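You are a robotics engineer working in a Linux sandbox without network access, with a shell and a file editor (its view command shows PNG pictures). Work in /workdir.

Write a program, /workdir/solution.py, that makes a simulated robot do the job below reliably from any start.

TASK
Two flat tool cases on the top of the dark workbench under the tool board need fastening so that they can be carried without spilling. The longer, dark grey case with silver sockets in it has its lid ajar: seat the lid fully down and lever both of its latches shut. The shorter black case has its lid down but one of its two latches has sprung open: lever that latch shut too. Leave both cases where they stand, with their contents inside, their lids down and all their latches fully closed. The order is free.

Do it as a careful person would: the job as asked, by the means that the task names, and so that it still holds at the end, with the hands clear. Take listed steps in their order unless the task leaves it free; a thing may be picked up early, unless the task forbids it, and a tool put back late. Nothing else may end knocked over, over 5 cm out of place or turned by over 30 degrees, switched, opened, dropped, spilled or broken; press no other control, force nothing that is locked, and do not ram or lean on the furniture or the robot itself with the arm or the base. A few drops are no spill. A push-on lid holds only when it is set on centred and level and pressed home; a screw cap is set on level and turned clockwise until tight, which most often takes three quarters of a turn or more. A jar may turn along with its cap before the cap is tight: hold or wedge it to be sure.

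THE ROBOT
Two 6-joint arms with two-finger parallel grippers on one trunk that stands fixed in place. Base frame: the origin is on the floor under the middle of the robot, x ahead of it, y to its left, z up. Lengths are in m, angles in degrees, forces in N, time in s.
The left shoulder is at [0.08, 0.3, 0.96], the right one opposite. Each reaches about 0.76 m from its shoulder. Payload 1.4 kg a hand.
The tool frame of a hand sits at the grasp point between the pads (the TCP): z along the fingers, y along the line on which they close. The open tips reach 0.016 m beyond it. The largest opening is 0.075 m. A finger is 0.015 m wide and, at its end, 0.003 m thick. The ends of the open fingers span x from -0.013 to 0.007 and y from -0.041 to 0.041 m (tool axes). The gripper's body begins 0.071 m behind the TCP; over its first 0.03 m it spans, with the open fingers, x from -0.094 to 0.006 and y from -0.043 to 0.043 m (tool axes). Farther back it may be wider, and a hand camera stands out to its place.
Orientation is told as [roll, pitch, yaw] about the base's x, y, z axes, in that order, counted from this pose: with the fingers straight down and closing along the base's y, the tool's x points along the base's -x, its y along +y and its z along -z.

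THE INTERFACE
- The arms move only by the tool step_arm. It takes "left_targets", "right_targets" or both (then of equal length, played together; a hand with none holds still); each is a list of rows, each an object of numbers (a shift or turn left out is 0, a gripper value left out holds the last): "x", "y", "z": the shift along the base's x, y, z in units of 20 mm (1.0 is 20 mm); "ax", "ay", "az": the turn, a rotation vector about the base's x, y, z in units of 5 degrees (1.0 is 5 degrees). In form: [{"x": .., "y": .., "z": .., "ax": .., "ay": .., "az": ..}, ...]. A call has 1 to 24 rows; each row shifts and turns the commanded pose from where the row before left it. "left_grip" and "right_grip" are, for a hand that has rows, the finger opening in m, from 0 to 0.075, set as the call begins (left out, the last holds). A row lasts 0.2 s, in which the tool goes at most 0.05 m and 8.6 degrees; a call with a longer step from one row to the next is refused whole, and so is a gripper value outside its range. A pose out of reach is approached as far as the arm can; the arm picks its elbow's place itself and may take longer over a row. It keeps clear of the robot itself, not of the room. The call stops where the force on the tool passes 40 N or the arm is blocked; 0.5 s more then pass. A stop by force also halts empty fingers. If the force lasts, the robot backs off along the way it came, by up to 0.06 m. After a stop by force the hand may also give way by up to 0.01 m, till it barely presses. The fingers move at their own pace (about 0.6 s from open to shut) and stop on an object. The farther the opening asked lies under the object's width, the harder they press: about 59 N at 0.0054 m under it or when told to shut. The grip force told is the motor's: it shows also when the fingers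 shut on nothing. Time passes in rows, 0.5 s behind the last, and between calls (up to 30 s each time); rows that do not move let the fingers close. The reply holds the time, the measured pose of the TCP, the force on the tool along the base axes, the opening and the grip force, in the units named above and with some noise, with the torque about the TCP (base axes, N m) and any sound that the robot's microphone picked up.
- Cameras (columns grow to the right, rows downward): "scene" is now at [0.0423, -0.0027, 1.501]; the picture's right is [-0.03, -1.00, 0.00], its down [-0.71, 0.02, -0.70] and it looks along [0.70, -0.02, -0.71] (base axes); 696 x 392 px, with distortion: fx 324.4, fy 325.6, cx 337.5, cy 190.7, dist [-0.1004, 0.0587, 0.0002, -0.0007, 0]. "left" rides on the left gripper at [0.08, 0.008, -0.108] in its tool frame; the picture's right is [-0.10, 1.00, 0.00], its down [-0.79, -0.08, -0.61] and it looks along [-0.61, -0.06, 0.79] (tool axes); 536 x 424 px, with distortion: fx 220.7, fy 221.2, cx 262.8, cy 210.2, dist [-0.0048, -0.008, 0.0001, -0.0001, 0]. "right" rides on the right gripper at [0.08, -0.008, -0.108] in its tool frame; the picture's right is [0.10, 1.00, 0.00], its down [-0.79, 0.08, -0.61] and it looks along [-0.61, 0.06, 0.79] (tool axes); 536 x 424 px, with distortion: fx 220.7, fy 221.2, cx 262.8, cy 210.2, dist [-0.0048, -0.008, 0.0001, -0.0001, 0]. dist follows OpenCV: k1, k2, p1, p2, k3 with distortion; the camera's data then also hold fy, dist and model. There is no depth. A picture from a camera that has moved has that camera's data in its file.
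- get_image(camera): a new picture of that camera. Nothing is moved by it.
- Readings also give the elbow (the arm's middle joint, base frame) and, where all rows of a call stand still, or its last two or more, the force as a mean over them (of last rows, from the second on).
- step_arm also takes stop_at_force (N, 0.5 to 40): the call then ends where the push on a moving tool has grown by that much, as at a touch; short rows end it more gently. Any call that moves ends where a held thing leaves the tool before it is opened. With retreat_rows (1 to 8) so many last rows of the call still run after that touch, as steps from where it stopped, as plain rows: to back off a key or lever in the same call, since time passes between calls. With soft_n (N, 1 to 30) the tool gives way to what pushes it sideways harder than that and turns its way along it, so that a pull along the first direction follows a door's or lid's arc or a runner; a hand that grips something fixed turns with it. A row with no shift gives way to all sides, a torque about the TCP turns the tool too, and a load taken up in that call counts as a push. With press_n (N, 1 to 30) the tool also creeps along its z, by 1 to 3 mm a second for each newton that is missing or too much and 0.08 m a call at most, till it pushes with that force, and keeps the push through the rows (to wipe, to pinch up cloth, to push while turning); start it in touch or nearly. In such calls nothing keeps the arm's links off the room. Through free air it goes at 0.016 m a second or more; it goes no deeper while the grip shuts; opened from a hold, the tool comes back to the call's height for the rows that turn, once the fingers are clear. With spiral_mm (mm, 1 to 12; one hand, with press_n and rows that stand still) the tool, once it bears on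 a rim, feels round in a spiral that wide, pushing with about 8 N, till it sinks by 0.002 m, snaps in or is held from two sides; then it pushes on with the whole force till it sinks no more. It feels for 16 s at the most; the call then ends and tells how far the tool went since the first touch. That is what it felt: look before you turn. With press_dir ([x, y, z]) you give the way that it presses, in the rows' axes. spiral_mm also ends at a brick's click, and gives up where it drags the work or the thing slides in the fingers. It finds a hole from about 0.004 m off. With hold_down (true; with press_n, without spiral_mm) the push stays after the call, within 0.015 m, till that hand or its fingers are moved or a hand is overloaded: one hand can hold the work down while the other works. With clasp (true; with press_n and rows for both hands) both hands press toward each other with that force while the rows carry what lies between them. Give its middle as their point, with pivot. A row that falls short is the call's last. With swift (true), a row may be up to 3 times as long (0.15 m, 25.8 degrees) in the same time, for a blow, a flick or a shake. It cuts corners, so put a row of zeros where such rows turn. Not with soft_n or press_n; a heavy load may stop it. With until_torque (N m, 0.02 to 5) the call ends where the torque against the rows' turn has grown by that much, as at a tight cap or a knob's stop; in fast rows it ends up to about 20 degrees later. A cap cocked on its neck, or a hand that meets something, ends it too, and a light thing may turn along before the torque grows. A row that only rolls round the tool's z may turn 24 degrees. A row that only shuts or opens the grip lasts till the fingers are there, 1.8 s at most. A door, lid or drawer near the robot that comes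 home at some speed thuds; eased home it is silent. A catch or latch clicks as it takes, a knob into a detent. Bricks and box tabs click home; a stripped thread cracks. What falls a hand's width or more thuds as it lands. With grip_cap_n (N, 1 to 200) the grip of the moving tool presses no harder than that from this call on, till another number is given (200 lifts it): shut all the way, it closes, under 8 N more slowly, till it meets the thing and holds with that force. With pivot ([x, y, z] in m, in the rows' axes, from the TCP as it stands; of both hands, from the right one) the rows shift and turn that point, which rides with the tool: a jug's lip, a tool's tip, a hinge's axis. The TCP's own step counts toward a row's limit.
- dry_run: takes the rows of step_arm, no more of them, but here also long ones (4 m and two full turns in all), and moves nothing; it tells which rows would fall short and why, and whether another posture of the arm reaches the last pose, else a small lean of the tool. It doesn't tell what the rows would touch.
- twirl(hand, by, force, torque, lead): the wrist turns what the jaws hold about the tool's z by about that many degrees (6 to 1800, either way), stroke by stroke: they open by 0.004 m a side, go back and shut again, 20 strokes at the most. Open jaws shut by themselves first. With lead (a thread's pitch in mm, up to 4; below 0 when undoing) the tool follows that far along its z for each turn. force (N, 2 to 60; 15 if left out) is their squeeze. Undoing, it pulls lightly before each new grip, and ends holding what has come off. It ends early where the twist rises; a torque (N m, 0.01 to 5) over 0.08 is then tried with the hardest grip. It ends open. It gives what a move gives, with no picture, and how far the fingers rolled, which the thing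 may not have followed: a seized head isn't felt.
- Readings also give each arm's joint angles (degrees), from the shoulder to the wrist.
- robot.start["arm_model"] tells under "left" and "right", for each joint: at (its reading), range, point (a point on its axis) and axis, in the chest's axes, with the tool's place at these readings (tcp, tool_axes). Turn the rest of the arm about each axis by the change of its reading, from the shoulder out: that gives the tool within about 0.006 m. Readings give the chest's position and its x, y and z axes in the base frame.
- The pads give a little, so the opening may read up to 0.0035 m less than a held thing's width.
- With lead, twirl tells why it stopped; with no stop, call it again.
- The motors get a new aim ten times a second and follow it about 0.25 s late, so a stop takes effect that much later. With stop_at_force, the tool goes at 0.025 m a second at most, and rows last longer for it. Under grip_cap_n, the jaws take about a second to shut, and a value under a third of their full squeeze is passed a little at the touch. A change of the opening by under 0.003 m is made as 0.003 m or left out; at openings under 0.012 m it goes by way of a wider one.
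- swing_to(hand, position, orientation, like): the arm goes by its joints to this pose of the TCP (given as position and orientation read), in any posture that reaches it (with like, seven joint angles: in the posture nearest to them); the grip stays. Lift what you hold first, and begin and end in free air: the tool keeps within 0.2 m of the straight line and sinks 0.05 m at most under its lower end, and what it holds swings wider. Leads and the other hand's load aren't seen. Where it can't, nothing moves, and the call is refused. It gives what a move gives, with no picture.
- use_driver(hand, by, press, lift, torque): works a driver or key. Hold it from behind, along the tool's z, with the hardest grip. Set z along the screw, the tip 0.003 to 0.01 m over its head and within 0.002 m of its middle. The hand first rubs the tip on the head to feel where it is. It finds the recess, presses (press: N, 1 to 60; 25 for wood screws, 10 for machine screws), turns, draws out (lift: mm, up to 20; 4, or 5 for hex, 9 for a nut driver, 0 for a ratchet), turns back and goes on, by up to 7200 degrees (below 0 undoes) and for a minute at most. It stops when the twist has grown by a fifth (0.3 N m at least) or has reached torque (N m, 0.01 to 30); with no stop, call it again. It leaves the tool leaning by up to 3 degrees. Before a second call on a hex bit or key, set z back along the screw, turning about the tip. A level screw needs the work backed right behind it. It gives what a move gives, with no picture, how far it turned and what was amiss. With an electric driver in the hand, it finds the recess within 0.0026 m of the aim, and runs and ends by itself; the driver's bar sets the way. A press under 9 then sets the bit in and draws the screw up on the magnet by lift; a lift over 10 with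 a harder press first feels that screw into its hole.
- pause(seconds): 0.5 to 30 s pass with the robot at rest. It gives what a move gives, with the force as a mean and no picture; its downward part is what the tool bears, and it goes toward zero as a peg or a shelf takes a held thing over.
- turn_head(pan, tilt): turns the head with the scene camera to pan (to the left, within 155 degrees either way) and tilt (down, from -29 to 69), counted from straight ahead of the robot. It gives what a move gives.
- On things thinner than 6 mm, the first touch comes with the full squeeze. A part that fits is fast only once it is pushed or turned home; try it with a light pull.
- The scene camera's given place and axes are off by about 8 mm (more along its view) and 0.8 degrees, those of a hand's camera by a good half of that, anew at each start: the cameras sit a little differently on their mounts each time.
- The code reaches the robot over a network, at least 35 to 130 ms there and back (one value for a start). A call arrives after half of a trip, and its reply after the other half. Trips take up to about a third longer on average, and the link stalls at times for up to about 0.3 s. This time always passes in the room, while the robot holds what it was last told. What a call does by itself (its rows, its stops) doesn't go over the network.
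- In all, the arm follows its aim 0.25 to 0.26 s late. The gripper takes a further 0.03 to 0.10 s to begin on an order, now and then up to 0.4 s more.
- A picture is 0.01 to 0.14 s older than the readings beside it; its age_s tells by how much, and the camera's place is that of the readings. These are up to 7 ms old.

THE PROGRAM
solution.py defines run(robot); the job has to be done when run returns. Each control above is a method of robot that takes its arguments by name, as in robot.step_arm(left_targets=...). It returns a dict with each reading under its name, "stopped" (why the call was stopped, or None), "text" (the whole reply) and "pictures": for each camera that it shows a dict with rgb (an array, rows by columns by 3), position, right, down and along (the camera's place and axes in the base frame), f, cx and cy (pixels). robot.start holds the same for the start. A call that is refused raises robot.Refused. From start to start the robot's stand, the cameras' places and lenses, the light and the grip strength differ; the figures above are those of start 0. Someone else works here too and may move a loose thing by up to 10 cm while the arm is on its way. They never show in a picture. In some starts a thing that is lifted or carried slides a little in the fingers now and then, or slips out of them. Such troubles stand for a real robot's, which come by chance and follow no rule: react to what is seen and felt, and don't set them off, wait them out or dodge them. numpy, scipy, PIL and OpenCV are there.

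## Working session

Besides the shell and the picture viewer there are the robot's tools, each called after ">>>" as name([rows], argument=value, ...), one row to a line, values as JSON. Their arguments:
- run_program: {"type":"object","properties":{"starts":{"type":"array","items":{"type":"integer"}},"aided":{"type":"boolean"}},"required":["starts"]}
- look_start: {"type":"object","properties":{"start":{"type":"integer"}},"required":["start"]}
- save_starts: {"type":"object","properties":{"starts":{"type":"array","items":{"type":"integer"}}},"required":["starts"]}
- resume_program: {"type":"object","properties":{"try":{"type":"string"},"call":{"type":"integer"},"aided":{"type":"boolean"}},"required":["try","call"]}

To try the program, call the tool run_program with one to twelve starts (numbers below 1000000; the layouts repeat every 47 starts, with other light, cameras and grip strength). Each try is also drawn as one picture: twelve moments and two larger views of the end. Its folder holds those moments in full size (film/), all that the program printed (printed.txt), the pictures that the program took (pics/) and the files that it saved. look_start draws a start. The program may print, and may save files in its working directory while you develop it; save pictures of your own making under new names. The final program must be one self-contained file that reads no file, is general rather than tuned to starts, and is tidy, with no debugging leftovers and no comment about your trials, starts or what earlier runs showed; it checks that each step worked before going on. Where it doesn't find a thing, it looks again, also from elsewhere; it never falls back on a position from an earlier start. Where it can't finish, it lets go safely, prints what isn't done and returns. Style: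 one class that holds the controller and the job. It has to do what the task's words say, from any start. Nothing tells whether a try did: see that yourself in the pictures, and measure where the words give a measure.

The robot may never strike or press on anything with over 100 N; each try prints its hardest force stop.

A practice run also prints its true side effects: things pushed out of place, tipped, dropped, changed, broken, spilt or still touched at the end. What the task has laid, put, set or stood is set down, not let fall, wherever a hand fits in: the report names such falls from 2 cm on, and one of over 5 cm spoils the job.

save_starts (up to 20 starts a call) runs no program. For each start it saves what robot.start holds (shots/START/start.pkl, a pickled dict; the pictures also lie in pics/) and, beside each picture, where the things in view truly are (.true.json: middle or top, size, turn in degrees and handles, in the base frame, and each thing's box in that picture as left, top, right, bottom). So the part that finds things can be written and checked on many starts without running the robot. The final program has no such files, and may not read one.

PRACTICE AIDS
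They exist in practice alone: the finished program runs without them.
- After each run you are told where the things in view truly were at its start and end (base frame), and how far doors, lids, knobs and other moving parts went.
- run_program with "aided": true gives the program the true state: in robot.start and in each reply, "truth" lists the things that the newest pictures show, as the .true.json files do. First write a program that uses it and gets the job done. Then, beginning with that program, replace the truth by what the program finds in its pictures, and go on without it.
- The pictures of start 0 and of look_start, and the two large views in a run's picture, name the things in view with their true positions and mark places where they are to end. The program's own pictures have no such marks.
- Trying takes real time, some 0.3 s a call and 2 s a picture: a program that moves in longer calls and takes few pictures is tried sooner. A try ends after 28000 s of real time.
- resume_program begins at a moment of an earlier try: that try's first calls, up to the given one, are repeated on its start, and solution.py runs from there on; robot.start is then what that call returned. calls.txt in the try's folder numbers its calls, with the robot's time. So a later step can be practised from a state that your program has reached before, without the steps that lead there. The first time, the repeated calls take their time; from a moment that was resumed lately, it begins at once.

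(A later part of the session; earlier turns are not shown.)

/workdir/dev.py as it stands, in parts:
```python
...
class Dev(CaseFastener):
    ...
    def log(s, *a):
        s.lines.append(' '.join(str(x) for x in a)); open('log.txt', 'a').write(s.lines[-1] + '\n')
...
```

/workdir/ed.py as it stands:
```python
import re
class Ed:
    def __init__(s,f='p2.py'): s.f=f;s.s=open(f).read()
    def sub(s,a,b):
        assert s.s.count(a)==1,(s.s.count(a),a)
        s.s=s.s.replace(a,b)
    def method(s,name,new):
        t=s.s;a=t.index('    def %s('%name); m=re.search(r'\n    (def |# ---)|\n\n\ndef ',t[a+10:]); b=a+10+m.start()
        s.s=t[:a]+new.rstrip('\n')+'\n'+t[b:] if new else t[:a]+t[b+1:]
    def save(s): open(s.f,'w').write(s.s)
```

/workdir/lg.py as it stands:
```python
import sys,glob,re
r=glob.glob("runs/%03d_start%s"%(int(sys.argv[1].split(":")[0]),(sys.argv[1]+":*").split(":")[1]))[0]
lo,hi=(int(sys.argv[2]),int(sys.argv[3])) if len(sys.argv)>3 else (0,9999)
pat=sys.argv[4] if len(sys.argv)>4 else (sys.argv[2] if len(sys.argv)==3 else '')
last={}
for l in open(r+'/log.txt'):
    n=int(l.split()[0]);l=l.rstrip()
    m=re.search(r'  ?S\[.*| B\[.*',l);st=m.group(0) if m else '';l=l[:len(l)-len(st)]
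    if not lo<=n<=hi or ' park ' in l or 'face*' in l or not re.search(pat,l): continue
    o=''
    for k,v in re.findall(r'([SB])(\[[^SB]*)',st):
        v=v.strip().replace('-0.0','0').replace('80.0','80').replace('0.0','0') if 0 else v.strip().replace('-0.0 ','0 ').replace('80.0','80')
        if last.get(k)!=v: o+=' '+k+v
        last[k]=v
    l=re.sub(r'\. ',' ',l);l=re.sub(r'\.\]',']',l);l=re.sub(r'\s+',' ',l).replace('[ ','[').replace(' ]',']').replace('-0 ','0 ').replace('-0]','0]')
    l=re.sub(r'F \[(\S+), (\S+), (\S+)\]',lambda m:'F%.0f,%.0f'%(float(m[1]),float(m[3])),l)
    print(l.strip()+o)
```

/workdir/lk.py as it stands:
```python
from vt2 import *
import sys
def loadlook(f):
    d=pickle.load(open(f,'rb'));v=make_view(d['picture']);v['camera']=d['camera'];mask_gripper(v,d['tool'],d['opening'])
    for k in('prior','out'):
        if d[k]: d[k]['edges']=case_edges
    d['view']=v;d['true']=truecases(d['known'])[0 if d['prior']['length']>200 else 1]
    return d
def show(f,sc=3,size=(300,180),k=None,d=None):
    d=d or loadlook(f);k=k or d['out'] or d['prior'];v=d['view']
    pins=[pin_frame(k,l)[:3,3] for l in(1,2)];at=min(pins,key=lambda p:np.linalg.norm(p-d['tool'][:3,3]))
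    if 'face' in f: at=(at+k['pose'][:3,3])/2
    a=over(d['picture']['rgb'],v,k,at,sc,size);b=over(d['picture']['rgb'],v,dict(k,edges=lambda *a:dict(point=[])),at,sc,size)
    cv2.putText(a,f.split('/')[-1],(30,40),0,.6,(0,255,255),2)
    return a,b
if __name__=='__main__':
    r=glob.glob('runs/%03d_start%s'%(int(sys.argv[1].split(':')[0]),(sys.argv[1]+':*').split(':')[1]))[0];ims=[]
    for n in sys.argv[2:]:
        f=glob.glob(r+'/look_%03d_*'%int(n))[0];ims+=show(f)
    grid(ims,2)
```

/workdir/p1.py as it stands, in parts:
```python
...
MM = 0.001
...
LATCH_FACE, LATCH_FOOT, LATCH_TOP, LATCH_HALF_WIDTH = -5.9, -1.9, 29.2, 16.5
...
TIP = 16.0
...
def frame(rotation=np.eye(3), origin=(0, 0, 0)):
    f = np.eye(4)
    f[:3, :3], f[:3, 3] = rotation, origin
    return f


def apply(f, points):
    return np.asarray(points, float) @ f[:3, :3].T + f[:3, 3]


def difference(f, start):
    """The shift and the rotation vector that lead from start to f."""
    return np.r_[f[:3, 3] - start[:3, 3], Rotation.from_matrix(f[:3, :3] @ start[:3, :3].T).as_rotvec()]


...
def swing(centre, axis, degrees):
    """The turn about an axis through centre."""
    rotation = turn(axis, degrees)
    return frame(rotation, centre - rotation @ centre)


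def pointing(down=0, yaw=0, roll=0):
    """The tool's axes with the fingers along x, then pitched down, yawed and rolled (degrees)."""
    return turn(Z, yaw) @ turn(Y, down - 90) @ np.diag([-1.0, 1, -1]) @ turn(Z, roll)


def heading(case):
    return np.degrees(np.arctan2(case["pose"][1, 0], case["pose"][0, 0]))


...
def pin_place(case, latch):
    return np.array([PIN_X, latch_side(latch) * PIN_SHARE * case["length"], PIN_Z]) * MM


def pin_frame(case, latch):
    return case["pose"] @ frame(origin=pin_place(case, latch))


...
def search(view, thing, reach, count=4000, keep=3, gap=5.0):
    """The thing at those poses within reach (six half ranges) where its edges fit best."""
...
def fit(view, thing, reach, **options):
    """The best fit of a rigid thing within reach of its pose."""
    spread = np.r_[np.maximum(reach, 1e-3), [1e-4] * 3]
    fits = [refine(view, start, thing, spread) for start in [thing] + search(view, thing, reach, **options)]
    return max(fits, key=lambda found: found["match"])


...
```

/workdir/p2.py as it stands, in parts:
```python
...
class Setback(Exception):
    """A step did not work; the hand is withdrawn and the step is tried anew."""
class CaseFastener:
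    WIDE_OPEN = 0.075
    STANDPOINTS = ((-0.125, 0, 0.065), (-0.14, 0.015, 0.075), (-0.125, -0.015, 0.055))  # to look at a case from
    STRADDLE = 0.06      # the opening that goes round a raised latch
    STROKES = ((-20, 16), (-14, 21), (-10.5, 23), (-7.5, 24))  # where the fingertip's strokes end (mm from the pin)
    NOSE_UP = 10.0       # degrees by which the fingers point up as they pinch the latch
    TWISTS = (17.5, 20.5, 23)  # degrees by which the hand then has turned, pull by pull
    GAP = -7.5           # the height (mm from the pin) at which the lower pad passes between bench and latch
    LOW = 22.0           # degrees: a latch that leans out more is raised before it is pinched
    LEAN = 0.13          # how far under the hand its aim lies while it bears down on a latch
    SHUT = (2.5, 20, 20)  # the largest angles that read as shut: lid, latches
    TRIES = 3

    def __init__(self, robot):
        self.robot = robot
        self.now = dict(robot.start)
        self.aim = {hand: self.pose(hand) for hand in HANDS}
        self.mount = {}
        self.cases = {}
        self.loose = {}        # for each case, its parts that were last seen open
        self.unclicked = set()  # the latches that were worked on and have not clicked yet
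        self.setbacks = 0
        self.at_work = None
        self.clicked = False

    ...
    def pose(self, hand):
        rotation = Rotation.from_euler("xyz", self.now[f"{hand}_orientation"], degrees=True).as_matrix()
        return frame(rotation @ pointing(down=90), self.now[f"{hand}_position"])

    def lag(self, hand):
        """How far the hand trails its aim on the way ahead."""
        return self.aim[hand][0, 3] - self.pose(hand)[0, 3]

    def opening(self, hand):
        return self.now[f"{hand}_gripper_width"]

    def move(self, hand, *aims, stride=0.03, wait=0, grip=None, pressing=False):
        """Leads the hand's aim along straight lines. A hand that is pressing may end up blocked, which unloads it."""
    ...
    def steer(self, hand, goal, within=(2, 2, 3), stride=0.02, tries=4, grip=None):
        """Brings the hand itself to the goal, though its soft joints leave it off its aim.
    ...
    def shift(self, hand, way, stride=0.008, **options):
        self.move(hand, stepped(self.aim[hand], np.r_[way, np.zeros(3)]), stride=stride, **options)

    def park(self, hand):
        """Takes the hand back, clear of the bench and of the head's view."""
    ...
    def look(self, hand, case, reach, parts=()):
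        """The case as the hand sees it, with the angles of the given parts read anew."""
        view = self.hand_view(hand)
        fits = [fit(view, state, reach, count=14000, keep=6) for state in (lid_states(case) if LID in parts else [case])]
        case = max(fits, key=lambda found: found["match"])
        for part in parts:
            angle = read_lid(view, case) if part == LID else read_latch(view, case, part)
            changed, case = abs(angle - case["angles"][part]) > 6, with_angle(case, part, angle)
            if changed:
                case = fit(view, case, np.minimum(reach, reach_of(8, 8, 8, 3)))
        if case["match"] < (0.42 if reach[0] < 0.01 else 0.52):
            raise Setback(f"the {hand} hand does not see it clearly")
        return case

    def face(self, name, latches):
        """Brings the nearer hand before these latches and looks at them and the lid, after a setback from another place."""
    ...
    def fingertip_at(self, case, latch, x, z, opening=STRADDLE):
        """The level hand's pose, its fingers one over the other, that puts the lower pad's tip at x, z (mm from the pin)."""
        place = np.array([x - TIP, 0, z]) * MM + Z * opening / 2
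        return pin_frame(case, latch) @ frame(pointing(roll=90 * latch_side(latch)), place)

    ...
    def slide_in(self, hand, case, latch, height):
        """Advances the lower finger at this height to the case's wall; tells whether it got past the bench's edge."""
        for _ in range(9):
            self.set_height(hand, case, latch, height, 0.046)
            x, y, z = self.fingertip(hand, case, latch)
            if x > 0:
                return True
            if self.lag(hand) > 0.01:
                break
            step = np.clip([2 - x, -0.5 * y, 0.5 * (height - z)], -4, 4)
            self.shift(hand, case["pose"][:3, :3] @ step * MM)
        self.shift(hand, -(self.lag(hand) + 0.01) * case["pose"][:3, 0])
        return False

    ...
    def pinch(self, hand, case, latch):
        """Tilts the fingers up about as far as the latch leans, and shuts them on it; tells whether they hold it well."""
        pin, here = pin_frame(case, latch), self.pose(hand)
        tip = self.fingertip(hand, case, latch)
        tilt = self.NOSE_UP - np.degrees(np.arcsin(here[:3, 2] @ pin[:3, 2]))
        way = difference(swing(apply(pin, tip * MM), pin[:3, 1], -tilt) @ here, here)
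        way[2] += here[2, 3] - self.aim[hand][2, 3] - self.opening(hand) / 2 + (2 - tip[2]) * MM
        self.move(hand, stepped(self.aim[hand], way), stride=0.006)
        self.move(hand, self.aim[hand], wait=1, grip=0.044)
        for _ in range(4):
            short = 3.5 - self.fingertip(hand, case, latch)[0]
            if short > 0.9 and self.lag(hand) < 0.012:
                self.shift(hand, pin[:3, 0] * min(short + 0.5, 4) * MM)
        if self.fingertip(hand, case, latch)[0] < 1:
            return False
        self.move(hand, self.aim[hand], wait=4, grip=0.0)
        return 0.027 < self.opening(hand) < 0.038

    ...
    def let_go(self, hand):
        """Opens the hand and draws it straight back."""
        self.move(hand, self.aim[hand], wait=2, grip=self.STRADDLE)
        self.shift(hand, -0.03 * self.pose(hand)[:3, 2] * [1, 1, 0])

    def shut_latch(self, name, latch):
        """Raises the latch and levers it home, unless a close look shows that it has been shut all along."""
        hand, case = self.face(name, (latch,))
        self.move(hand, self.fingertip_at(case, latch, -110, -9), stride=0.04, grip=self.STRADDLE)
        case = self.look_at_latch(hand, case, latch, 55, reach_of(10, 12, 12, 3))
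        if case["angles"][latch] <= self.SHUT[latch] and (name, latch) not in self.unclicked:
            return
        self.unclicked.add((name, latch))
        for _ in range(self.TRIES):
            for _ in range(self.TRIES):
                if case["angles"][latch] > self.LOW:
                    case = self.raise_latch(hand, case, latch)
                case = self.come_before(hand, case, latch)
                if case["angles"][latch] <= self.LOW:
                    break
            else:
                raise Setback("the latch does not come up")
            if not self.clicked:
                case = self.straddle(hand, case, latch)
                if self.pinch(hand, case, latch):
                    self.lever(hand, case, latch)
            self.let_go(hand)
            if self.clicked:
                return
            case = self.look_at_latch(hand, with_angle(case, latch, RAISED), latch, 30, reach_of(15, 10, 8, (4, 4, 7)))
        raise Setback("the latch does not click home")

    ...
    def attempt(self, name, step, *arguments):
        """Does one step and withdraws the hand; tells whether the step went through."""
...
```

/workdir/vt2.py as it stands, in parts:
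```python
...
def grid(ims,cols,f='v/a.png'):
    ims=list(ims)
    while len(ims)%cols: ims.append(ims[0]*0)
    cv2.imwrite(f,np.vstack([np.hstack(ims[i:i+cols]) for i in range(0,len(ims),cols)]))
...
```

```bash
cd /workdir && python pin.py 39; cat > mm.py <<'EOF'
import sys,glob,re,collections,numpy as np
D=collections.defaultdict(list)
for r in sorted(sum([glob.glob('runs/%03d_start*'%int(a)) for a in sys.argv[1:]],[])):
    for l in open(r+'/log.txt'):
        m=re.match(r'\s*(\d+) (LOOK|SCENE) (\w+).*?match (\S+)',l)
        if m: D[m[3]].append((float(m[4]),r[6:].replace('_start',':')+'/'+m[1]))
for k,v in D.items(): v.sort();print(k,len(v),'med',v[len(v)//2][0],v[:7])
EOF
python mm.py 37 38 39; python lg.py 39:13 125 165 'raise|set_h|LOOK|slide|pinch|lever|come' | cut -c1-130
```

```text
039:13 B1r p12.0 y  4 r  1 lo 3.9 up -2.7 w32.1 a14>19 | p-1 y4 r1 lo4 up5 a14.0 x0 | p-9 y4 r2 lo8 up13 a0.9 x4 | p-12 y4 r1 lo10 up16 a-0.0 x6* |
039:17 B1r p12.1 y  3 r  1 lo 3.0 up -3.6 w32.0 a14>17 | p-4 y3 r0 lo1 up3 a4.7 x-1 | p-9 y3 r1 lo3 up8 a-0.0 x1* |
039:19 B1r p12.4 y  2 r  1 lo 3.0 up -4.0 w32.3 a15>17 | p-0 y2 r0 lo4 up4 a16.9 x1 | p-9 y2 r0 lo9 up14 a0.0 x6* |
039:20 B1r p12.4 y  3 r  1 lo 3.1 up -3.8 w32.5 a14>16 | p-3 y3 r1 lo2 up3 a8.0 x4 | p-9 y3 r-0 lo4 up8 a2.6 x7 | p-11 y3 r0 lo5 up11 a0.2 x8* |
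039:22 B1r p11.2 y  2 r  0 lo 2.4 up -3.9 w32.4 a13>14 | p-5 y2 r0 lo-0 up2 a1.4 x2 | p-9 y2 r-1 lo1 up7 a-0.0 x4* |
039:27 B1r p12.4 y  2 r  0 lo 3.2 up -3.7 w32.2 a14>17 | p-1 y2 r0 lo4 up5 a13.7 x1 | p-9 y3 r1 lo9 up14 a0.5 x7* |
039:13 S1l p10.7 y  1 r -1 lo 4.3 up -1.7 w32.7 a12>11 | p-7 y0 r0 lo2 up6 a-0.0 x2* |
039:17 S1l p10.3 y  1 r -0 lo 2.2 up -3.6 w32.2 a12>12 | p-7 y1 r0 lo-1 up2 a-0.0 x2* |
039:19 S1l p11.0 y  1 r -1 lo 4.1 up -2.1 w32.6 a15>15 | p-7 y1 r1 lo0 up4 a0.0 x2* |
039:20 S1l p10.7 y  0 r -1 lo 2.7 up -3.5 w33.0 a12>11 | p-7 y-1 r-0 lo2 up6 a1.0 x2 | p-10 y-0 r0 lo3 up8 a-0.0 x2* |
039:22 S1l p10.5 y  1 r -1 lo 3.1 up -2.8 w32.4 a14>14 | p-7 y1 r-1 lo-1 up3 a0.7 x3 | p-10 y1 r-1 lo-0 up6 a-0.0 x4* |
039:27 S1l p10.8 y  1 r -0 lo 3.2 up -2.8 w32.2 a12>12 | p-7 y1 r-0 lo2 up6 a-0.0 x5* |
039:13 S2r p10.5 y -2 r -1 lo 3.8 up -2.2 w32.7 a17>18 | p-7 y-1 r1 lo-1 up3 a3.3 x-3 | p-11 y-1 r1 lo-2 up4 a3.1 x-3 | p-13 y-1 r1 lo-1 up6 a2.9 x-2 |
039:17 S2r p10.3 y -1 r -1 lo 3.4 up -2.4 w32.6 a16>16 | p-7 y0 r0 lo-4 up0 a7.0 x-4 | p-11 y0 r0 lo-4 up3 a2.9 x-4 | p-14 y-0 r1 lo-4 up4 a2.8 x-2 |
039:19 S2r p10.0 y -1 r -0 lo 3.3 up -2.3 w32.6 a15>15 | p-9 y1 r-0 lo-0 up5 a3.1 x0 | p-12 y1 r-0 lo-1 up5 a2.3 x0 | p-15 y1 r-0 lo-3 up5 a2.3 x0 |
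039:20 S2r p10.7 y -1 r -1 lo 3.4 up -2.7 w32.8 a14>13 | p-7 y-1 r1 lo-2 up2 a0.1 x0* |
039:22 S2r p10.8 y -1 r -1 lo 4.2 up -1.8 w32.1 a16>16 | p-6 y0 r0 lo-1 up2 a1.4 x-1 | p-10 y1 r0 lo-1 up4 a-0.0 x-1* |
039:27 S2r p10.7 y -1 r -0 lo 4.1 up -2.0 w32.4 a18>19 | p-6 y-0 r0 lo-0 up3 a9.2 x-1 | p-11 y-0 r0 lo-1 up6 a3.5 x-1 | p-13 y-0 r0 lo-1 up7 a3.3 x-1 |
socket 118 med 0.55 [(0.38, '38:12/7'), (0.43, '38:12/5'), (0.44, '38:12/113'), (0.45, '38:12/23'), (0.46, '38:12/72'), (0.46, '38:13/5'), (0.46, '39:13/5')]
bit 76 med 0.61 [(0.52, '39:22/110'), (0.53, '38:12/123'), (0.53, '38:12/165'), (0.55, '39:22/105'), (0.56, '37:5/161'), (0.56, '37:9/6'), (0.56, '38:12/118')]
face 152 med 0.68 [(0.52, '37:9/65'), (0.53, '37:8/111'), (0.54, '39:20/105'), (0.57, '38:14/108'), (0.57, '39:13/162'), (0.57, '39:20/111'), (0.59, '37:8/173')]
look_at_latch 72 med 0.7 [(0.53, '37:8/101'), (0.54, '38:13/49'), (0.56, '37:8/120'), (0.56, '37:9/103'), (0.59, '39:13/121'), (0.6, '37:8/69'), (0.6, '38:16/120')]
come_before 56 med 0.58 [(0.44, '37:8/141'), (0.46, '37:8/83'), (0.5, '37:9/85'), (0.5, '39:20/80'), (0.51, '38:16/84'), (0.51, '38:17/131'), (0.52, '38:11/46')]
straddle 62 med 0.59 [(0.45, '38:17/141'), (0.47, '37:8/150'), (0.47, '38:17/143'), (0.48, '38:17/157'), (0.49, '37:8/90'), (0.49, '38:16/145'), (0.5, '38:17/150')]
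125 set_height r [-19.4 0.8 13.5] p3 e [-1 2 -13] [-1 0 -1] F-4,1 T0.07 w14.3 S[0 0.0 0.0]10 12 t0 B[0 41.6 0.0]3 -1 t2
126 raise_latch* r [-13.4 0.9 3.3] p6 e [-2 3 -7] [-1 -1 -1] F-4,-1 T-0.03 w74.8
127 set_height r [-13.5 0.1 19.4] p5 e [-2 2 -9] [-1 -1 -1] F-0,-0 T0.05 w40.0 B[0 25.3 0.0]4 -1 t2
128 set_height r [-13.6 0.3 20.8] p5 e [-2 2 -9] [-1 -1 -1] F-3,-1 T0.02 w37.0 B[0 24.1 0.0]4 -1 t2
129 raise_latch* r [-11.8 0.1 1] p5 e [-3 2 -7] [0 -2 -1] F-5,-1 T0.03 w75.1
130 raise_latch* r [-10.9 0.4 1.1] p5 e [-4 3 -5] [0 -2 -1] F-5,-0 T-0.02 w75.1
131 set_height r [-10.6 0.3 20.2] p5 e [-3 3 -8] [0 -1 -1] F-4,0 T-0.02 w31.1 B[0 20.1 0.0]5 -2 t2
132 set_height r [-10.6 0.4 22.4] p4 e [-3 3 -9] [-1 -1 -1] F-3,-1 T0.00 w25.1 B[0 19.0 0.0]5 -2 t2
133 raise_latch* r [-7.5 -0.1 3.5] p5 e [-3 3 -5] [0 -2 -1] F-5,-1 T-0.01 w75.1
134 set_height r [-7.4 0 22.6] p5 e [-3 3 -7] [-1 -2 -1] F-4,1 T0.07 w34.3 B[0 14.1 0.0]7 -2 t2
135 come_before* r [-6.4 0.4 -0.4] p6 e [-2 3 1] [0 -2 -1] F0,2 T0.13 w60.2
136 come_before* r [-6.4 0.4 -7] p6 e [-1 3 0] [0 -2 -1] F-1,2 T0.08 w60.2
137 LOOK come_before match 0.58 moved [2.4 4.9 -1.1 -0.7 -1.3 -3.5] angles [0.5 7.9 6.3] tip [-12.3 -5.5 -4.3]
138 set_height r [-12.4 -5.6 -7.6] p6 e [-1 3 0] [-1 -2 -1] F-1,2 T0.05 w66.2
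139 slide_in* r [-12.1 -3.5 -14.5] p5 e [-4 2 -7] [-1 -1 -1] F-7,-1 T-0.07 w66.2
140 set_height r [-11.2 -4.4 -6.6] p5 e [-3 2 -6] [-1 -1 -1] F-5,-1 T0.00 w52.1
141 slide_in* r [-6.9 -2.4 -4.9] p5 e [-3 1 -4] [-1 -2 -1] F-5,-0 T-0.11 w52.1
142 set_height r [-6.3 -2.4 -8.9] p5 e [-2 1 -6] [-1 -2 -1] F-3,1 T0.02 w57.2
143 slide_in* r [-3 -1.1 -8] p6 e [-3 1 -6] [-1 -2 -1] F-7,0 T-0.03 w57.2
144 slide_in* r [1 -0.2 -6.6] p6 e [-3 2 -5] [0 -2 -1] F-6,-1 T-0.06 w57.2
145 LOOK straddle match 0.51 moved [0.4 -0.2 -0.2 -0.2 -0.5 -0.2] angles [0.5 7.9 6.3] tip [0.4 0 -6.1]
146 pinch r [0.3 0.6 -5.9] p19 e [-5 2 19] [1 -5 -1] F-2,5 T0.14 w57.0 B[0 14.1 0.0]9 -3 t3
147 pinch r [-1.3 0.1 -6] p19 e [-4 1 13] [1 -5 -1] F-1,2 T0.05 w44.0 B[0 14.1 0.0]8 -3 t2
148 pinch* r [-1.1 -0.1 -6.3] p19 e [-8 2 12] [1 -5 -1] F-8,2 T0.18 w43.7
149 pinch* r [1.8 1.4 -5.2] p19 e [-9 3 13] [1 -5 0] F-10,3 T0.14 w43.7 B[0 14.1 0.0]10 -4 t3
150 pinch* r [3.1 1.7 -4.6] p19 e [-10 4 14] [1 -5 0] F-9,2 T0.22 w43.7 B[0 14.1 0.0]11 -5 t2
151 pinch r [3.9 1.9 -4] p19 e [-7 4 9] [0 -4 -1] F-6,2 T-0.03 w32.1 B[0 18.7 0.0]15 -2 t2
152 lever r [3.9 5.1 6.2] p5 e [13 6 134] [7 -26 0] F-1,1 T-0.19 w32.1 BLOCKED B[0 14.0 0.0]15 -1 t4
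153 lever r [7.6 9.6 -1.2] p-2 e [27 11 143] [9 -24 -1] F-4,-1 T-0.27 w31.9 BLOCKED B[0 0.9 0.0]19 -6 t1
154 lever r [9.8 11.2 -0.4] p-5 e [27 10 146] [8 -24 0] F-3,-0 T-0.21 w31.6 heard: click BLOCKED B[0 0 0.0]21 -5 t1
155 lever r [9.8 10.5 -1.3] p-5 e [0 -1 11] [0 -1 0] F1,1 T-0.13 w31.6
162 LOOK face match 0.57 moved [5.8 0.5 14.5 0.5 0.9 -2.6] angles [0.2 0 17] B[0 0.0 0.0]22 -5 t3
```

```bash
cd /workdir && cat > lk2.py <<'EOF'
from lk import *
ims=[]
for a in sys.argv[1:]:
    rs,n=a.split('/');r=glob.glob('runs/%03d_start%s'%(int(rs.split(':')[0]),rs.split(':')[1]))[0]
    ims.append(show(glob.glob(r+'/look_%03d_*'%int(n))[0],sc=2,size=(340,170))[0])
grid(ims,2)
EOF
python lk2.py 37:9/65 37:8/111 39:20/105 39:13/162 37:8/141 37:8/83; python lg.py 37:9 60 70 LOOK; python lg.py 37:8 108 112 LOOK; python lg.py 39:20 100 106 LOOK
```

```text
60 LOOK look_at_latch match 0.72 moved [-3.9 -1.9 2.6 0 0.3 -0.8] angles [0.2 1.2 80] tip [-28.7 3 -16.4] S[0 0.0 80]2 -1 t0 B[0 80 0.0]0 0 t2
65 LOOK face match 0.52 moved [-3.6 -13.2 -7.8 -0.2 4.4 -4.4] angles [-0.5 80 80]
68 LOOK look_at_latch match 0.65 moved [4.4 1.4 1.2 -0.2 -3.4 2.6] angles [-0.5 80 80] tip [-65.9 1.1 -6.1]
111 LOOK face match 0.53 moved [-9.3 -9.6 23.3 0.1 -3.5 -0.6] angles [0.2 80 1.3] S[0.0 0.0 0.0]-6 0 t0 B[0 80 0.0]0 0 t2
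100 LOOK face match 0.70 moved [1.1 7.6 12.8 -6.4 -1.7 0.7] angles [0 3.3 -0.9] S[0 0.0 0.0]11 10 t0 B[0 80 0.0]0 0 t2
105 LOOK face match 0.54 moved [16.1 11.8 -17.7 -1 3 1.6] angles [0.6 80 13.7]
```

View /workdir/v/a.png

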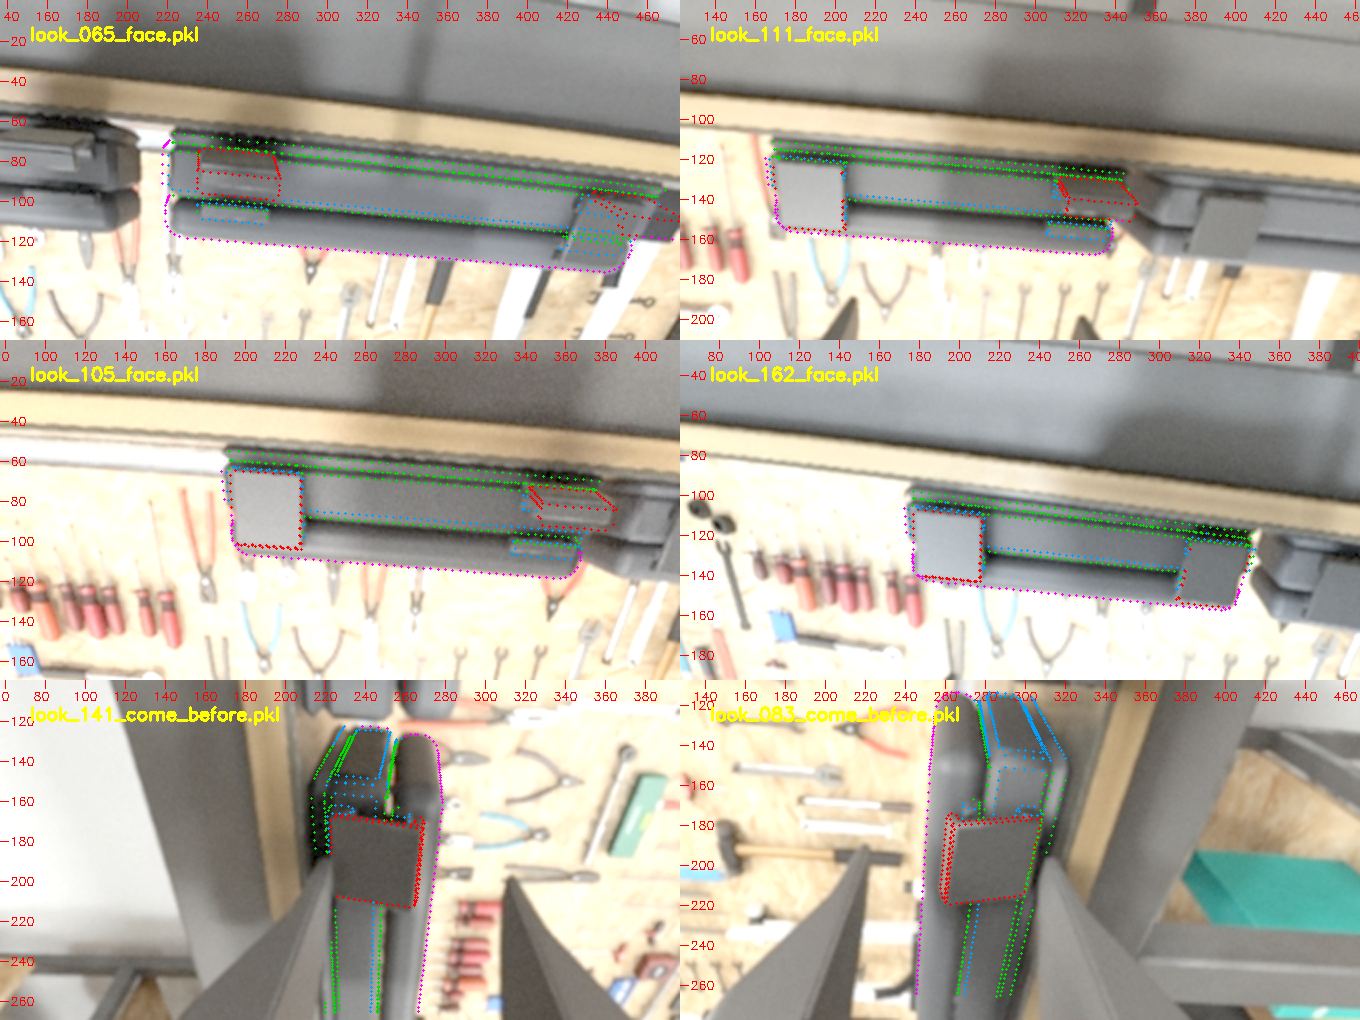

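```bash
cd /workdir && cat > t_w.py <<'EOF'
from lk import *
rng=np.random.default_rng(int(sys.argv[2]))
fs=sorted(glob.glob('runs/03[789]_*/look_*_%s.pkl'%sys.argv[1]));o=[]
for f in rng.choice(fs,60,replace=False):
    d=loadlook(f)
    if not d['out']: continue
    a=rng.uniform(0,6.28);r=np.linalg.norm(d['reach'][:2])*rng.uniform(1.3,2.2)
    p=dict(d['out'],pose=frame(origin=(r*np.cos(a),r*np.sin(a),0))@d['out']['pose'])
    c=fit(d['view'],p,d['reach'],count=14000,keep=6);e=np.linalg.norm(difference(c['pose'],d['out']['pose'])[:3])*1000
    o.append((round(c['match'],2),round(d['out']['match'],2),int(e)))
print(sys.argv[1],sorted([x for x in o if x[2]>6])[::-1][:25],len(o),sum(x[2]>6 for x in o))
EOF
(python t_w.py face 0 & python t_w.py look_at_latch 0; wait; python t_w.py come_before 0 2>&1 | tail -1) 2>&1
```

```text
face [(0.66, 0.71, 143), (0.61, 0.75, 14), (0.58, 0.69, 49), (0.57, 0.71, 38), (0.57, 0.67, 46), (0.54, 0.69, 36), (0.54, 0.68, 36), (0.53, 0.68, 32), (0.52, 0.67, 56), (0.51, 0.73, 39), (0.51, 0.71, 52), (0.5, 0.71, 104), (0.5, 0.7, 25), (0.49, 0.73, 43), (0.48, 0.7, 46), (0.48, 0.7, 37), (0.46, 0.67, 71), (0.46, 0.66, 58), (0.45, 0.71, 55), (0.44, 0.73, 70), (0.44, 0.7, 67), (0.44, 0.7, 42), (0.44, 0.68, 80), (0.44, 0.67, 85), (0.43, 0.67, 55)] 58 47
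look_at_latch [(0.53, 0.7, 17), (0.53, 0.67, 37), (0.52, 0.75, 30), (0.52, 0.67, 27), (0.5, 0.59, 11), (0.49, 0.64, 19), (0.48, 0.7, 33), (0.47, 0.6, 38), (0.45, 0.72, 21), (0.42, 0.64, 35), (0.34, 0.69, 19)] 60 11
ValueError: Cannot take a larger sample than population when replace is False
```

```bash
cd /workdir && grep -h "slide_in\*\|set_height" runs/03[789]_*/log.txt | python -c "
import sys,re
for l in sys.stdin:
    m=re.search(r'\[\s*(\S+)\s+(\S+)\s+(\S+)\s*\]',l);x,y,z=map(float,m.groups());w=float(re.search(r' w(\S+)',l)[1])
    if 'slide' in l and x>-9 and w>68: print(x,z,w,end=' | ')
"; echo; grep -l "slide_in.*w7[3-5]" runs/03[789]_*/log.txt
```

```text
-5.1 -6.8 69.4 | -7.8 -3.9 74.8 | -4.2 -2.6 74.8 | -0.7 -1.5 74.8 | 2.2 -0.4 74.8 | -8.6 2.2 74.6 | -8.2 3.0 74.4 | 
runs/038_start17/log.txt
```

```bash
cd /workdir && cat > e40.py <<'EOF'
from ed import *
e=Ed()
e.sub("    NOSE_UP = 10.0       # degrees by which the fingers point up as they pinch the latch\n",
      "    NOSE_UP = ((11, 17), (10, 13))  # degrees: by the latch's angle, how far the fingers point up as they pinch it\n")
e.sub("tilt = self.NOSE_UP - np.degrees","tilt = np.interp(case[\"angles\"][latch], *self.NOSE_UP) - np.degrees")
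e.sub('''        if case["match"] < (0.42 if reach[0] < 0.01 else 0.52):''','''        if case["match"] < (0.42 if reach[0] < 0.01 else 0.52) - 0.025 * min(self.setbacks, 2):''')
e.sub('''        """The case as the hand sees it, with the angles of the given parts read anew."""''',
'''        """The case as the hand sees it, with the angles of the given parts read anew.

        A wide search has to match better than a narrow one, and a first try better than a repeated one.
        """''')
e.sub('''            if self.lag(hand) > 0.01:
                break
''','''            if self.lag(hand) > 0.01:
                break
            if z > height + 2.5 and self.opening(hand) > self.WIDE_OPEN - 0.002:
                raise Setback("the bench keeps the finger from getting under the latch")
''')
e.sub('''    def shut_latch(self''','''    def put_back(self, hand, case, latch, home):
        """Takes a case that has slid away by the sides of its latch, and draws it to the pose where it stood."""
        grasp = pin_frame(case, latch) @ frame(pointing(down=10), ((4 - TIP) * MM, 0, 2 * MM))
        self.steer(hand, frame(origin=-0.04 * case["pose"][:3, 0] + 0.01 * Z) @ grasp, (5, 4, 6), grip=self.STRADDLE)
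        self.steer(hand, grasp, (2, 4, 3), 0.01)
        self.move(hand, self.aim[hand], wait=4, grip=0.0)
        if abs(self.opening(hand) / MM - 2 * LATCH_HALF_WIDTH) > 5:
            raise Setback("the fingers did not take the latch by its sides")
        pin = pin_frame(case, latch)[:3, 3]
        way = (apply(home, pin_place(case, latch)) - pin) * [1, 1, 0]
        goal = frame(origin=way) @ swing(pin, Z, heading(dict(pose=home)) - heading(case)) @ self.pose(hand)
        self.steer(hand, goal, (3, 6, 20), 0.006, tries=2)
        self.let_go(hand)

    def shut_latch(self''')
e.sub('''        hand, case = self.face(name, (latch,))
        self.move(''','''        hand, case = self.face(name, (latch,))
        home = self.homes.setdefault((name, latch), case["pose"])
        if (apply(case["pose"], pin_place(case, latch)) - apply(home, pin_place(case, latch)))[0] > 0.01:
            self.put_back(hand, case, latch, home)
            self.park(hand)
            hand, case = self.face(name, (latch,))
        self.move(''')
e.sub("        self.setbacks = 0\n","        self.homes = {}        # for each latch, its case's pose before the work on it\n        self.setbacks = 0\n")
e.sub('''        for _ in range(self.TRIES):
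            if not self.attempt(name, self.inspect)''','''        for _ in range(self.ROUNDS):
            if not self.attempt(name, self.inspect)''')
e.sub("    TRIES = 3\n","    ROUNDS, TRIES = 5, 3  # on a case, and on a latch within a round\n")
e.save()
EOF
python e40.py && cat > dev2.py <<'EOF'


class Dev2(Dev):
    """Shoves the case once at each latch, to exercise the recovery."""
    shoved = set()
    def raise_latch(s, hand, case, latch):
        case = super().raise_latch(hand, case, latch)
        key = (case['length'], latch)
        if key not in s.shoved and key != (260, 1):
            s.shoved.add(key)
            s.steer(hand, s.fingertip_at(case, latch, -12, 3), (3, 5, 4), 0.01, grip=0.06)
            s.shift(hand, (0.035 if key[0] > 200 else 0.045) * X, stride=0.005)
            raise Setback('shoved')
        return case


def run(robot):
    Dev2(robot).run()
EOF
cat p1.py p2.py dev.py dev2.py > solution.py && python -c "import solution" && cp p2.py p2_v40.py
```

```text
(no output)
```

>>> run_program(starts=[21,23,24], aided=true)

```text
start 21: the program ran to its end; ended at 373 s after 227 calls; force stops 0; side effects: none; picture: runs/040_start21/film.png
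truly, at the start (base frame, m): bit case left latch middle [0.614, -0.08, 1.087], turned to 80.0 degrees (shut 0.0, open 80.0); socket set case lid middle [0.696, 0.1, 1.136], turned to 29.7 degrees (shut 0.0, open 105.0); socket set case left latch middle [0.62, 0.196, 1.087], turned to 80.0 degrees (shut 0.0, open 80.0); socket set case right latch middle [0.62, 0.004, 1.087], turned to 80.0 degrees (shut 0.0, open 80.0); bit case right latch middle [0.626, -0.22, 1.105], turned to 0.0 degrees (shut 0.0, open 80.0); quarter-inch socket middle [0.664, 0.205, 1.092], turned -90.0 degrees; quarter-inch socket middle [0.664, 0.175, 1.092], turned -90.0 degrees; quarter-inch socket middle [0.664, 0.145, 1.092], turned -90.0 degrees; bit case middle [0.672, -0.15, 1.091], turned -90.0 degrees; quarter-inch socket middle [0.664, 0.115, 1.092], turned -90.0 degrees; bit case lid middle [0.673, -0.15, 1.116], turned to -0.0 degrees (shut 0.0, open 105.0); quarter-inch socket middle [0.664, 0.085, 1.092], turned -90.0 degrees; socket set case middle [0.682, 0.1, 1.089], turned -90.0 degrees; glove tub middle [0.75, 0.257, 0.665], turned -90.0 degrees; quarter-inch socket middle [0.664, 0.055, 1.092], turned -90.0 degrees
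truly, at the end (base frame, m): bit case left latch middle [0.634, -0.071, 1.105], turned to 0.0 degrees (shut 0.0, open 80.0); socket set case lid middle [0.711, 0.099, 1.115], turned to -0.0 degrees (shut 0.0, open 105.0); socket set case left latch middle [0.65, 0.19, 1.106], turned to 0.0 degrees (shut 0.0, open 80.0); socket set case right latch middle [0.667, -0.002, 1.106], turned to 0.0 degrees (shut 0.0, open 80.0); bit case right latch middle [0.63, -0.211, 1.105], turned to 0.0 degrees (shut 0.0, open 80.0); bit case middle [0.677, -0.142, 1.091], turned -92.0 degrees; bit case lid middle [0.679, -0.142, 1.116], turned to -0.0 degrees (shut 0.0, open 105.0); socket set case middle [0.708, 0.098, 1.089], turned -85.0 degrees; patch kit case right latch middle [0.768, 0.465, 1.1], turned to 0.0 degrees (shut 0.0, open 80.0); patch kit case left latch middle [0.758, 0.539, 1.1], turned to 0.0 degrees (shut 0.0, open 80.0); bench mat middle [0.81, -0.393, 1.076], turned -89.0 degrees
truly, parts that move: bit case left latch turns from 0 (shut) to 80 (open) degrees: 80 at the start, -0 to 80 on the way, 0 at the end; socket set case lid turns from 0 (shut) to 105 (open) degrees: 29.7 at the start, -0 to 29.7 on the way, -0 at the end; socket set case left latch turns from 0 (shut) to 80 (open) degrees: 80 at the start, 0 to 80 on the way, 0 at the end; socket set case right latch turns from 0 (shut) to 80 (open) degrees: 80 at the start, -0 to 80 on the way, 0 at the end; bit case right latch turns from 0 (shut) to 80 (open) degrees: 0 at the start, 0 to 0 on the way, 0 at the end; bit case lid turns from 0 (shut) to 105 (open) degrees: -0 at the start, -0 to -0 on the way, -0 at the end; patch kit case right latch turns from 0 (shut) to 80 (open) degrees: 0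 at the start, 0 to 0 on the way, 0 at the end; patch kit case left latch turns from 0 (shut) to 80 (open) degrees: 0 at the start, 0 to 0 on the way, 0 at the end
socket case: shoved
bit case: shoved

start 23: the program ran to its end; ended at 380 s after 236 calls; force stops 0; side effects: none; picture: runs/040_start23/film.png
truly, at the start (base frame, m): bit case left latch middle [0.614, -0.13, 1.087], turned to 80.0 degrees (shut 0.0, open 80.0); socket set case lid middle [0.696, 0.05, 1.136], turned to 29.7 degrees (shut 0.0, open 105.0); socket set case left latch middle [0.62, 0.146, 1.087], turned to 80.0 degrees (shut 0.0, open 80.0); socket set case right latch middle [0.62, -0.046, 1.087], turned to 80.0 degrees (shut 0.0, open 80.0); bit case right latch middle [0.626, -0.27, 1.105], turned to 0.0 degrees (shut 0.0, open 80.0); bit case middle [0.672, -0.2, 1.091], turned -90.0 degrees; quarter-inch socket middle [0.664, 0.155, 1.092], turned -90.0 degrees; bit case lid middle [0.673, -0.2, 1.116], turned to -0.0 degrees (shut 0.0, open 105.0); quarter-inch socket middle [0.664, 0.125, 1.092], turned -90.0 degrees; quarter-inch socket middle [0.664, 0.095, 1.092], turned -90.0 degrees; quarter-inch socket middle [0.664, 0.065, 1.092], turned -90.0 degrees; glove tub middle [0.75, 0.207, 0.665], turned -90.0 degrees; quarter-inch socket middle [0.664, 0.035, 1.092], turned -90.0 degrees; socket set case middle [0.682, 0.05, 1.089], turned -90.0 degrees; patch kit case right latch middle [0.768, 0.415, 1.1], turned to 0.0 degrees (shut 0.0, open 80.0)
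truly, at the end (base frame, m): bit case left latch middle [0.638, -0.131, 1.105], turned to 0.0 degrees (shut 0.0, open 80.0); socket set case lid middle [0.712, 0.045, 1.115], turned to -0.0 degrees (shut 0.0, open 105.0); socket set case left latch middle [0.656, 0.139, 1.106], turned to 0.0 degrees (shut 0.0, open 80.0); socket set case right latch middle [0.664, -0.053, 1.106], turned to 0.0 degrees (shut 0.0, open 80.0); bit case right latch middle [0.634, -0.271, 1.105], turned to 0.0 degrees (shut 0.0, open 80.0); bit case middle [0.681, -0.202, 1.091], turned -92.0 degrees; bit case lid middle [0.682, -0.202, 1.117], turned to -0.0 degrees (shut 0.0, open 105.0); patch kit case right latch middle [0.768, 0.415, 1.1], turned to 0.0 degrees (shut 0.0, open 80.0); patch kit case left latch middle [0.758, 0.489, 1.1], turned to 0.0 degrees (shut 0.0, open 80.0); saddle bag middle [0.73, 0.579, 1.095], turned -80.0 degrees; socket set case middle [0.71, 0.045, 1.089], turned -88.0 degrees; patch kit case middle [0.802, 0.457, 1.087], turned -82.0 degrees; patch kit case lid middle [0.804, 0.458, 1.107], turned to -0.0 degrees (shut 0.0, open 105.0); bench mat middle [0.81, -0.443, 1.076], turned -89.0 degrees
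truly, parts that move: bit case left latch turns from 0 (shut) to 80 (open) degrees: 80 at the start, -0 to 80 on the way, 0 at the end; socket set case lid turns from 0 (shut) to 105 (open) degrees: 29.7 at the start, -0 to 29.7 on the way, -0 at the end; socket set case left latch turns from 0 (shut) to 80 (open) degrees: 80 at the start, -0 to 80 on the way, 0 at the end; socket set case right latch turns from 0 (shut) to 80 (open) degrees: 80 at the start, -0 to 80 on the way, 0 at the end; bit case right latch turns from 0 (shut) to 80 (open) degrees: 0 at the start, 0 to 0 on the way, 0 at the end; bit case lid turns from 0 (shut) to 105 (open) degrees: -0 at the start, -0 to -0 on the way, -0 at the end; patch kit case right latch turns from 0 (shut) to 80 (open) degrees: 0 at the start, 0 to 0 on the way, 0 at the end; patch kit case left latch turns from 0 (shut) to 80 (open) degrees: 0 at the start, 0 to 0 on the way, 0 at the end
socket case: shoved
bit case: shoved

start 24: the program ran to its end; ended at 409 s after 251 calls; force stops 0; side effects: none; picture: runs/040_start24/film.png
truly, at the start (base frame, m): bit case left latch middle [0.614, -0.18, 1.087], turned to 80.0 degrees (shut 0.0, open 80.0); socket set case lid middle [0.696, 0.0, 1.136], turned to 29.7 degrees (shut 0.0, open 105.0); socket set case left latch middle [0.62, 0.096, 1.087], turned to 80.0 degrees (shut 0.0, open 80.0); socket set case right latch middle [0.62, -0.096, 1.087], turned to 80.0 degrees (shut 0.0, open 80.0); bit case right latch middle [0.626, -0.32, 1.105], turned to 0.0 degrees (shut 0.0, open 80.0); bit case middle [0.672, -0.25, 1.091], turned -90.0 degrees; bit case lid middle [0.673, -0.25, 1.116], turned to -0.0 degrees (shut 0.0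, open 105.0); quarter-inch socket middle [0.664, 0.105, 1.092], turned -90.0 degrees; quarter-inch socket middle [0.664, 0.075, 1.092], turned -90.0 degrees; quarter-inch socket middle [0.664, -0.045, 1.092], turned -90.0 degrees; quarter-inch socket middle [0.664, 0.045, 1.092], turned -90.0 degrees; patch kit case right latch middle [0.768, 0.365, 1.1], turned to 0.0 degrees (shut 0.0, open 80.0); glove tub middle [0.75, 0.157, 0.665], turned -90.0 degrees; patch kit case left latch middle [0.758, 0.439, 1.1], turned to 0.0 degrees (shut 0.0, open 80.0); quarter-inch socket middle [0.664, -0.015, 1.092], turned -90.0 degrees; quarter-inch socket middle [0.664, 0.015, 1.092], turned -90.0 degrees
truly, at the end (base frame, m): bit case left latch middle [0.64, -0.176, 1.105], turned to 0.0 degrees (shut 0.0, open 80.0); socket set case lid middle [0.719, 0.001, 1.115], turned to -0.0 degrees (shut 0.0, open 105.0); socket set case left latch middle [0.654, 0.088, 1.106], turned to 0.0 degrees (shut 0.0, open 80.0); socket set case right latch middle [0.682, -0.102, 1.106], turned to 0.0 degrees (shut 0.0, open 80.0); bit case right latch middle [0.634, -0.316, 1.105], turned to 0.0 degrees (shut 0.0, open 80.0); bit case middle [0.683, -0.248, 1.091], turned -93.0 degrees; bit case lid middle [0.684, -0.248, 1.117], turned to -0.0 degrees (shut 0.0, open 105.0); quarter-inch socket middle [0.687, 0.103, 1.092], turned -81.0 degrees; patch kit case right latch middle [0.768, 0.365, 1.1], turned to 0.0 degrees (shut 0.0, open 80.0); patch kit case left latch middle [0.758, 0.439, 1.1], turned to 0.0 degrees (shut 0.0, open 80.0); saddle bag middle [0.73, 0.529, 1.095], turned -80.0 degrees; patch kit case middle [0.802, 0.407, 1.087], turned -82.0 degrees; patch kit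 case lid middle [0.804, 0.408, 1.107], turned to -0.0 degrees (shut 0.0, open 105.0)
truly, parts that move: bit case left latch turns from 0 (shut) to 80 (open) degrees: 80 at the start, -0 to 80 on the way, 0 at the end; socket set case lid turns from 0 (shut) to 105 (open) degrees: 29.7 at the start, -0 to 29.7 on the way, -0 at the end; socket set case left latch turns from 0 (shut) to 80 (open) degrees: 80 at the start, -0 to 80 on the way, 0 at the end; socket set case right latch turns from 0 (shut) to 80 (open) degrees: 80 at the start, 0 to 80 on the way, 0 at the end; bit case right latch turns from 0 (shut) to 80 (open) degrees: 0 at the start, 0 to 0 on the way, 0 at the end; bit case lid turns from 0 (shut) to 105 (open) degrees: -0 at the start, -0 to -0 on the way, -0 at the end; patch kit case right latch turns from 0 (shut) to 80 (open) degrees: 0 at the start, 0 to 0 on the way, 0 at the end; patch kit case left latch turns from 0 (shut) to 80 (open) degrees: 0 at the start, 0 to 0 on the way, 0 at the end
socket case: shoved
socket case: the right hand does not see it clearly
bit case: shoved
```

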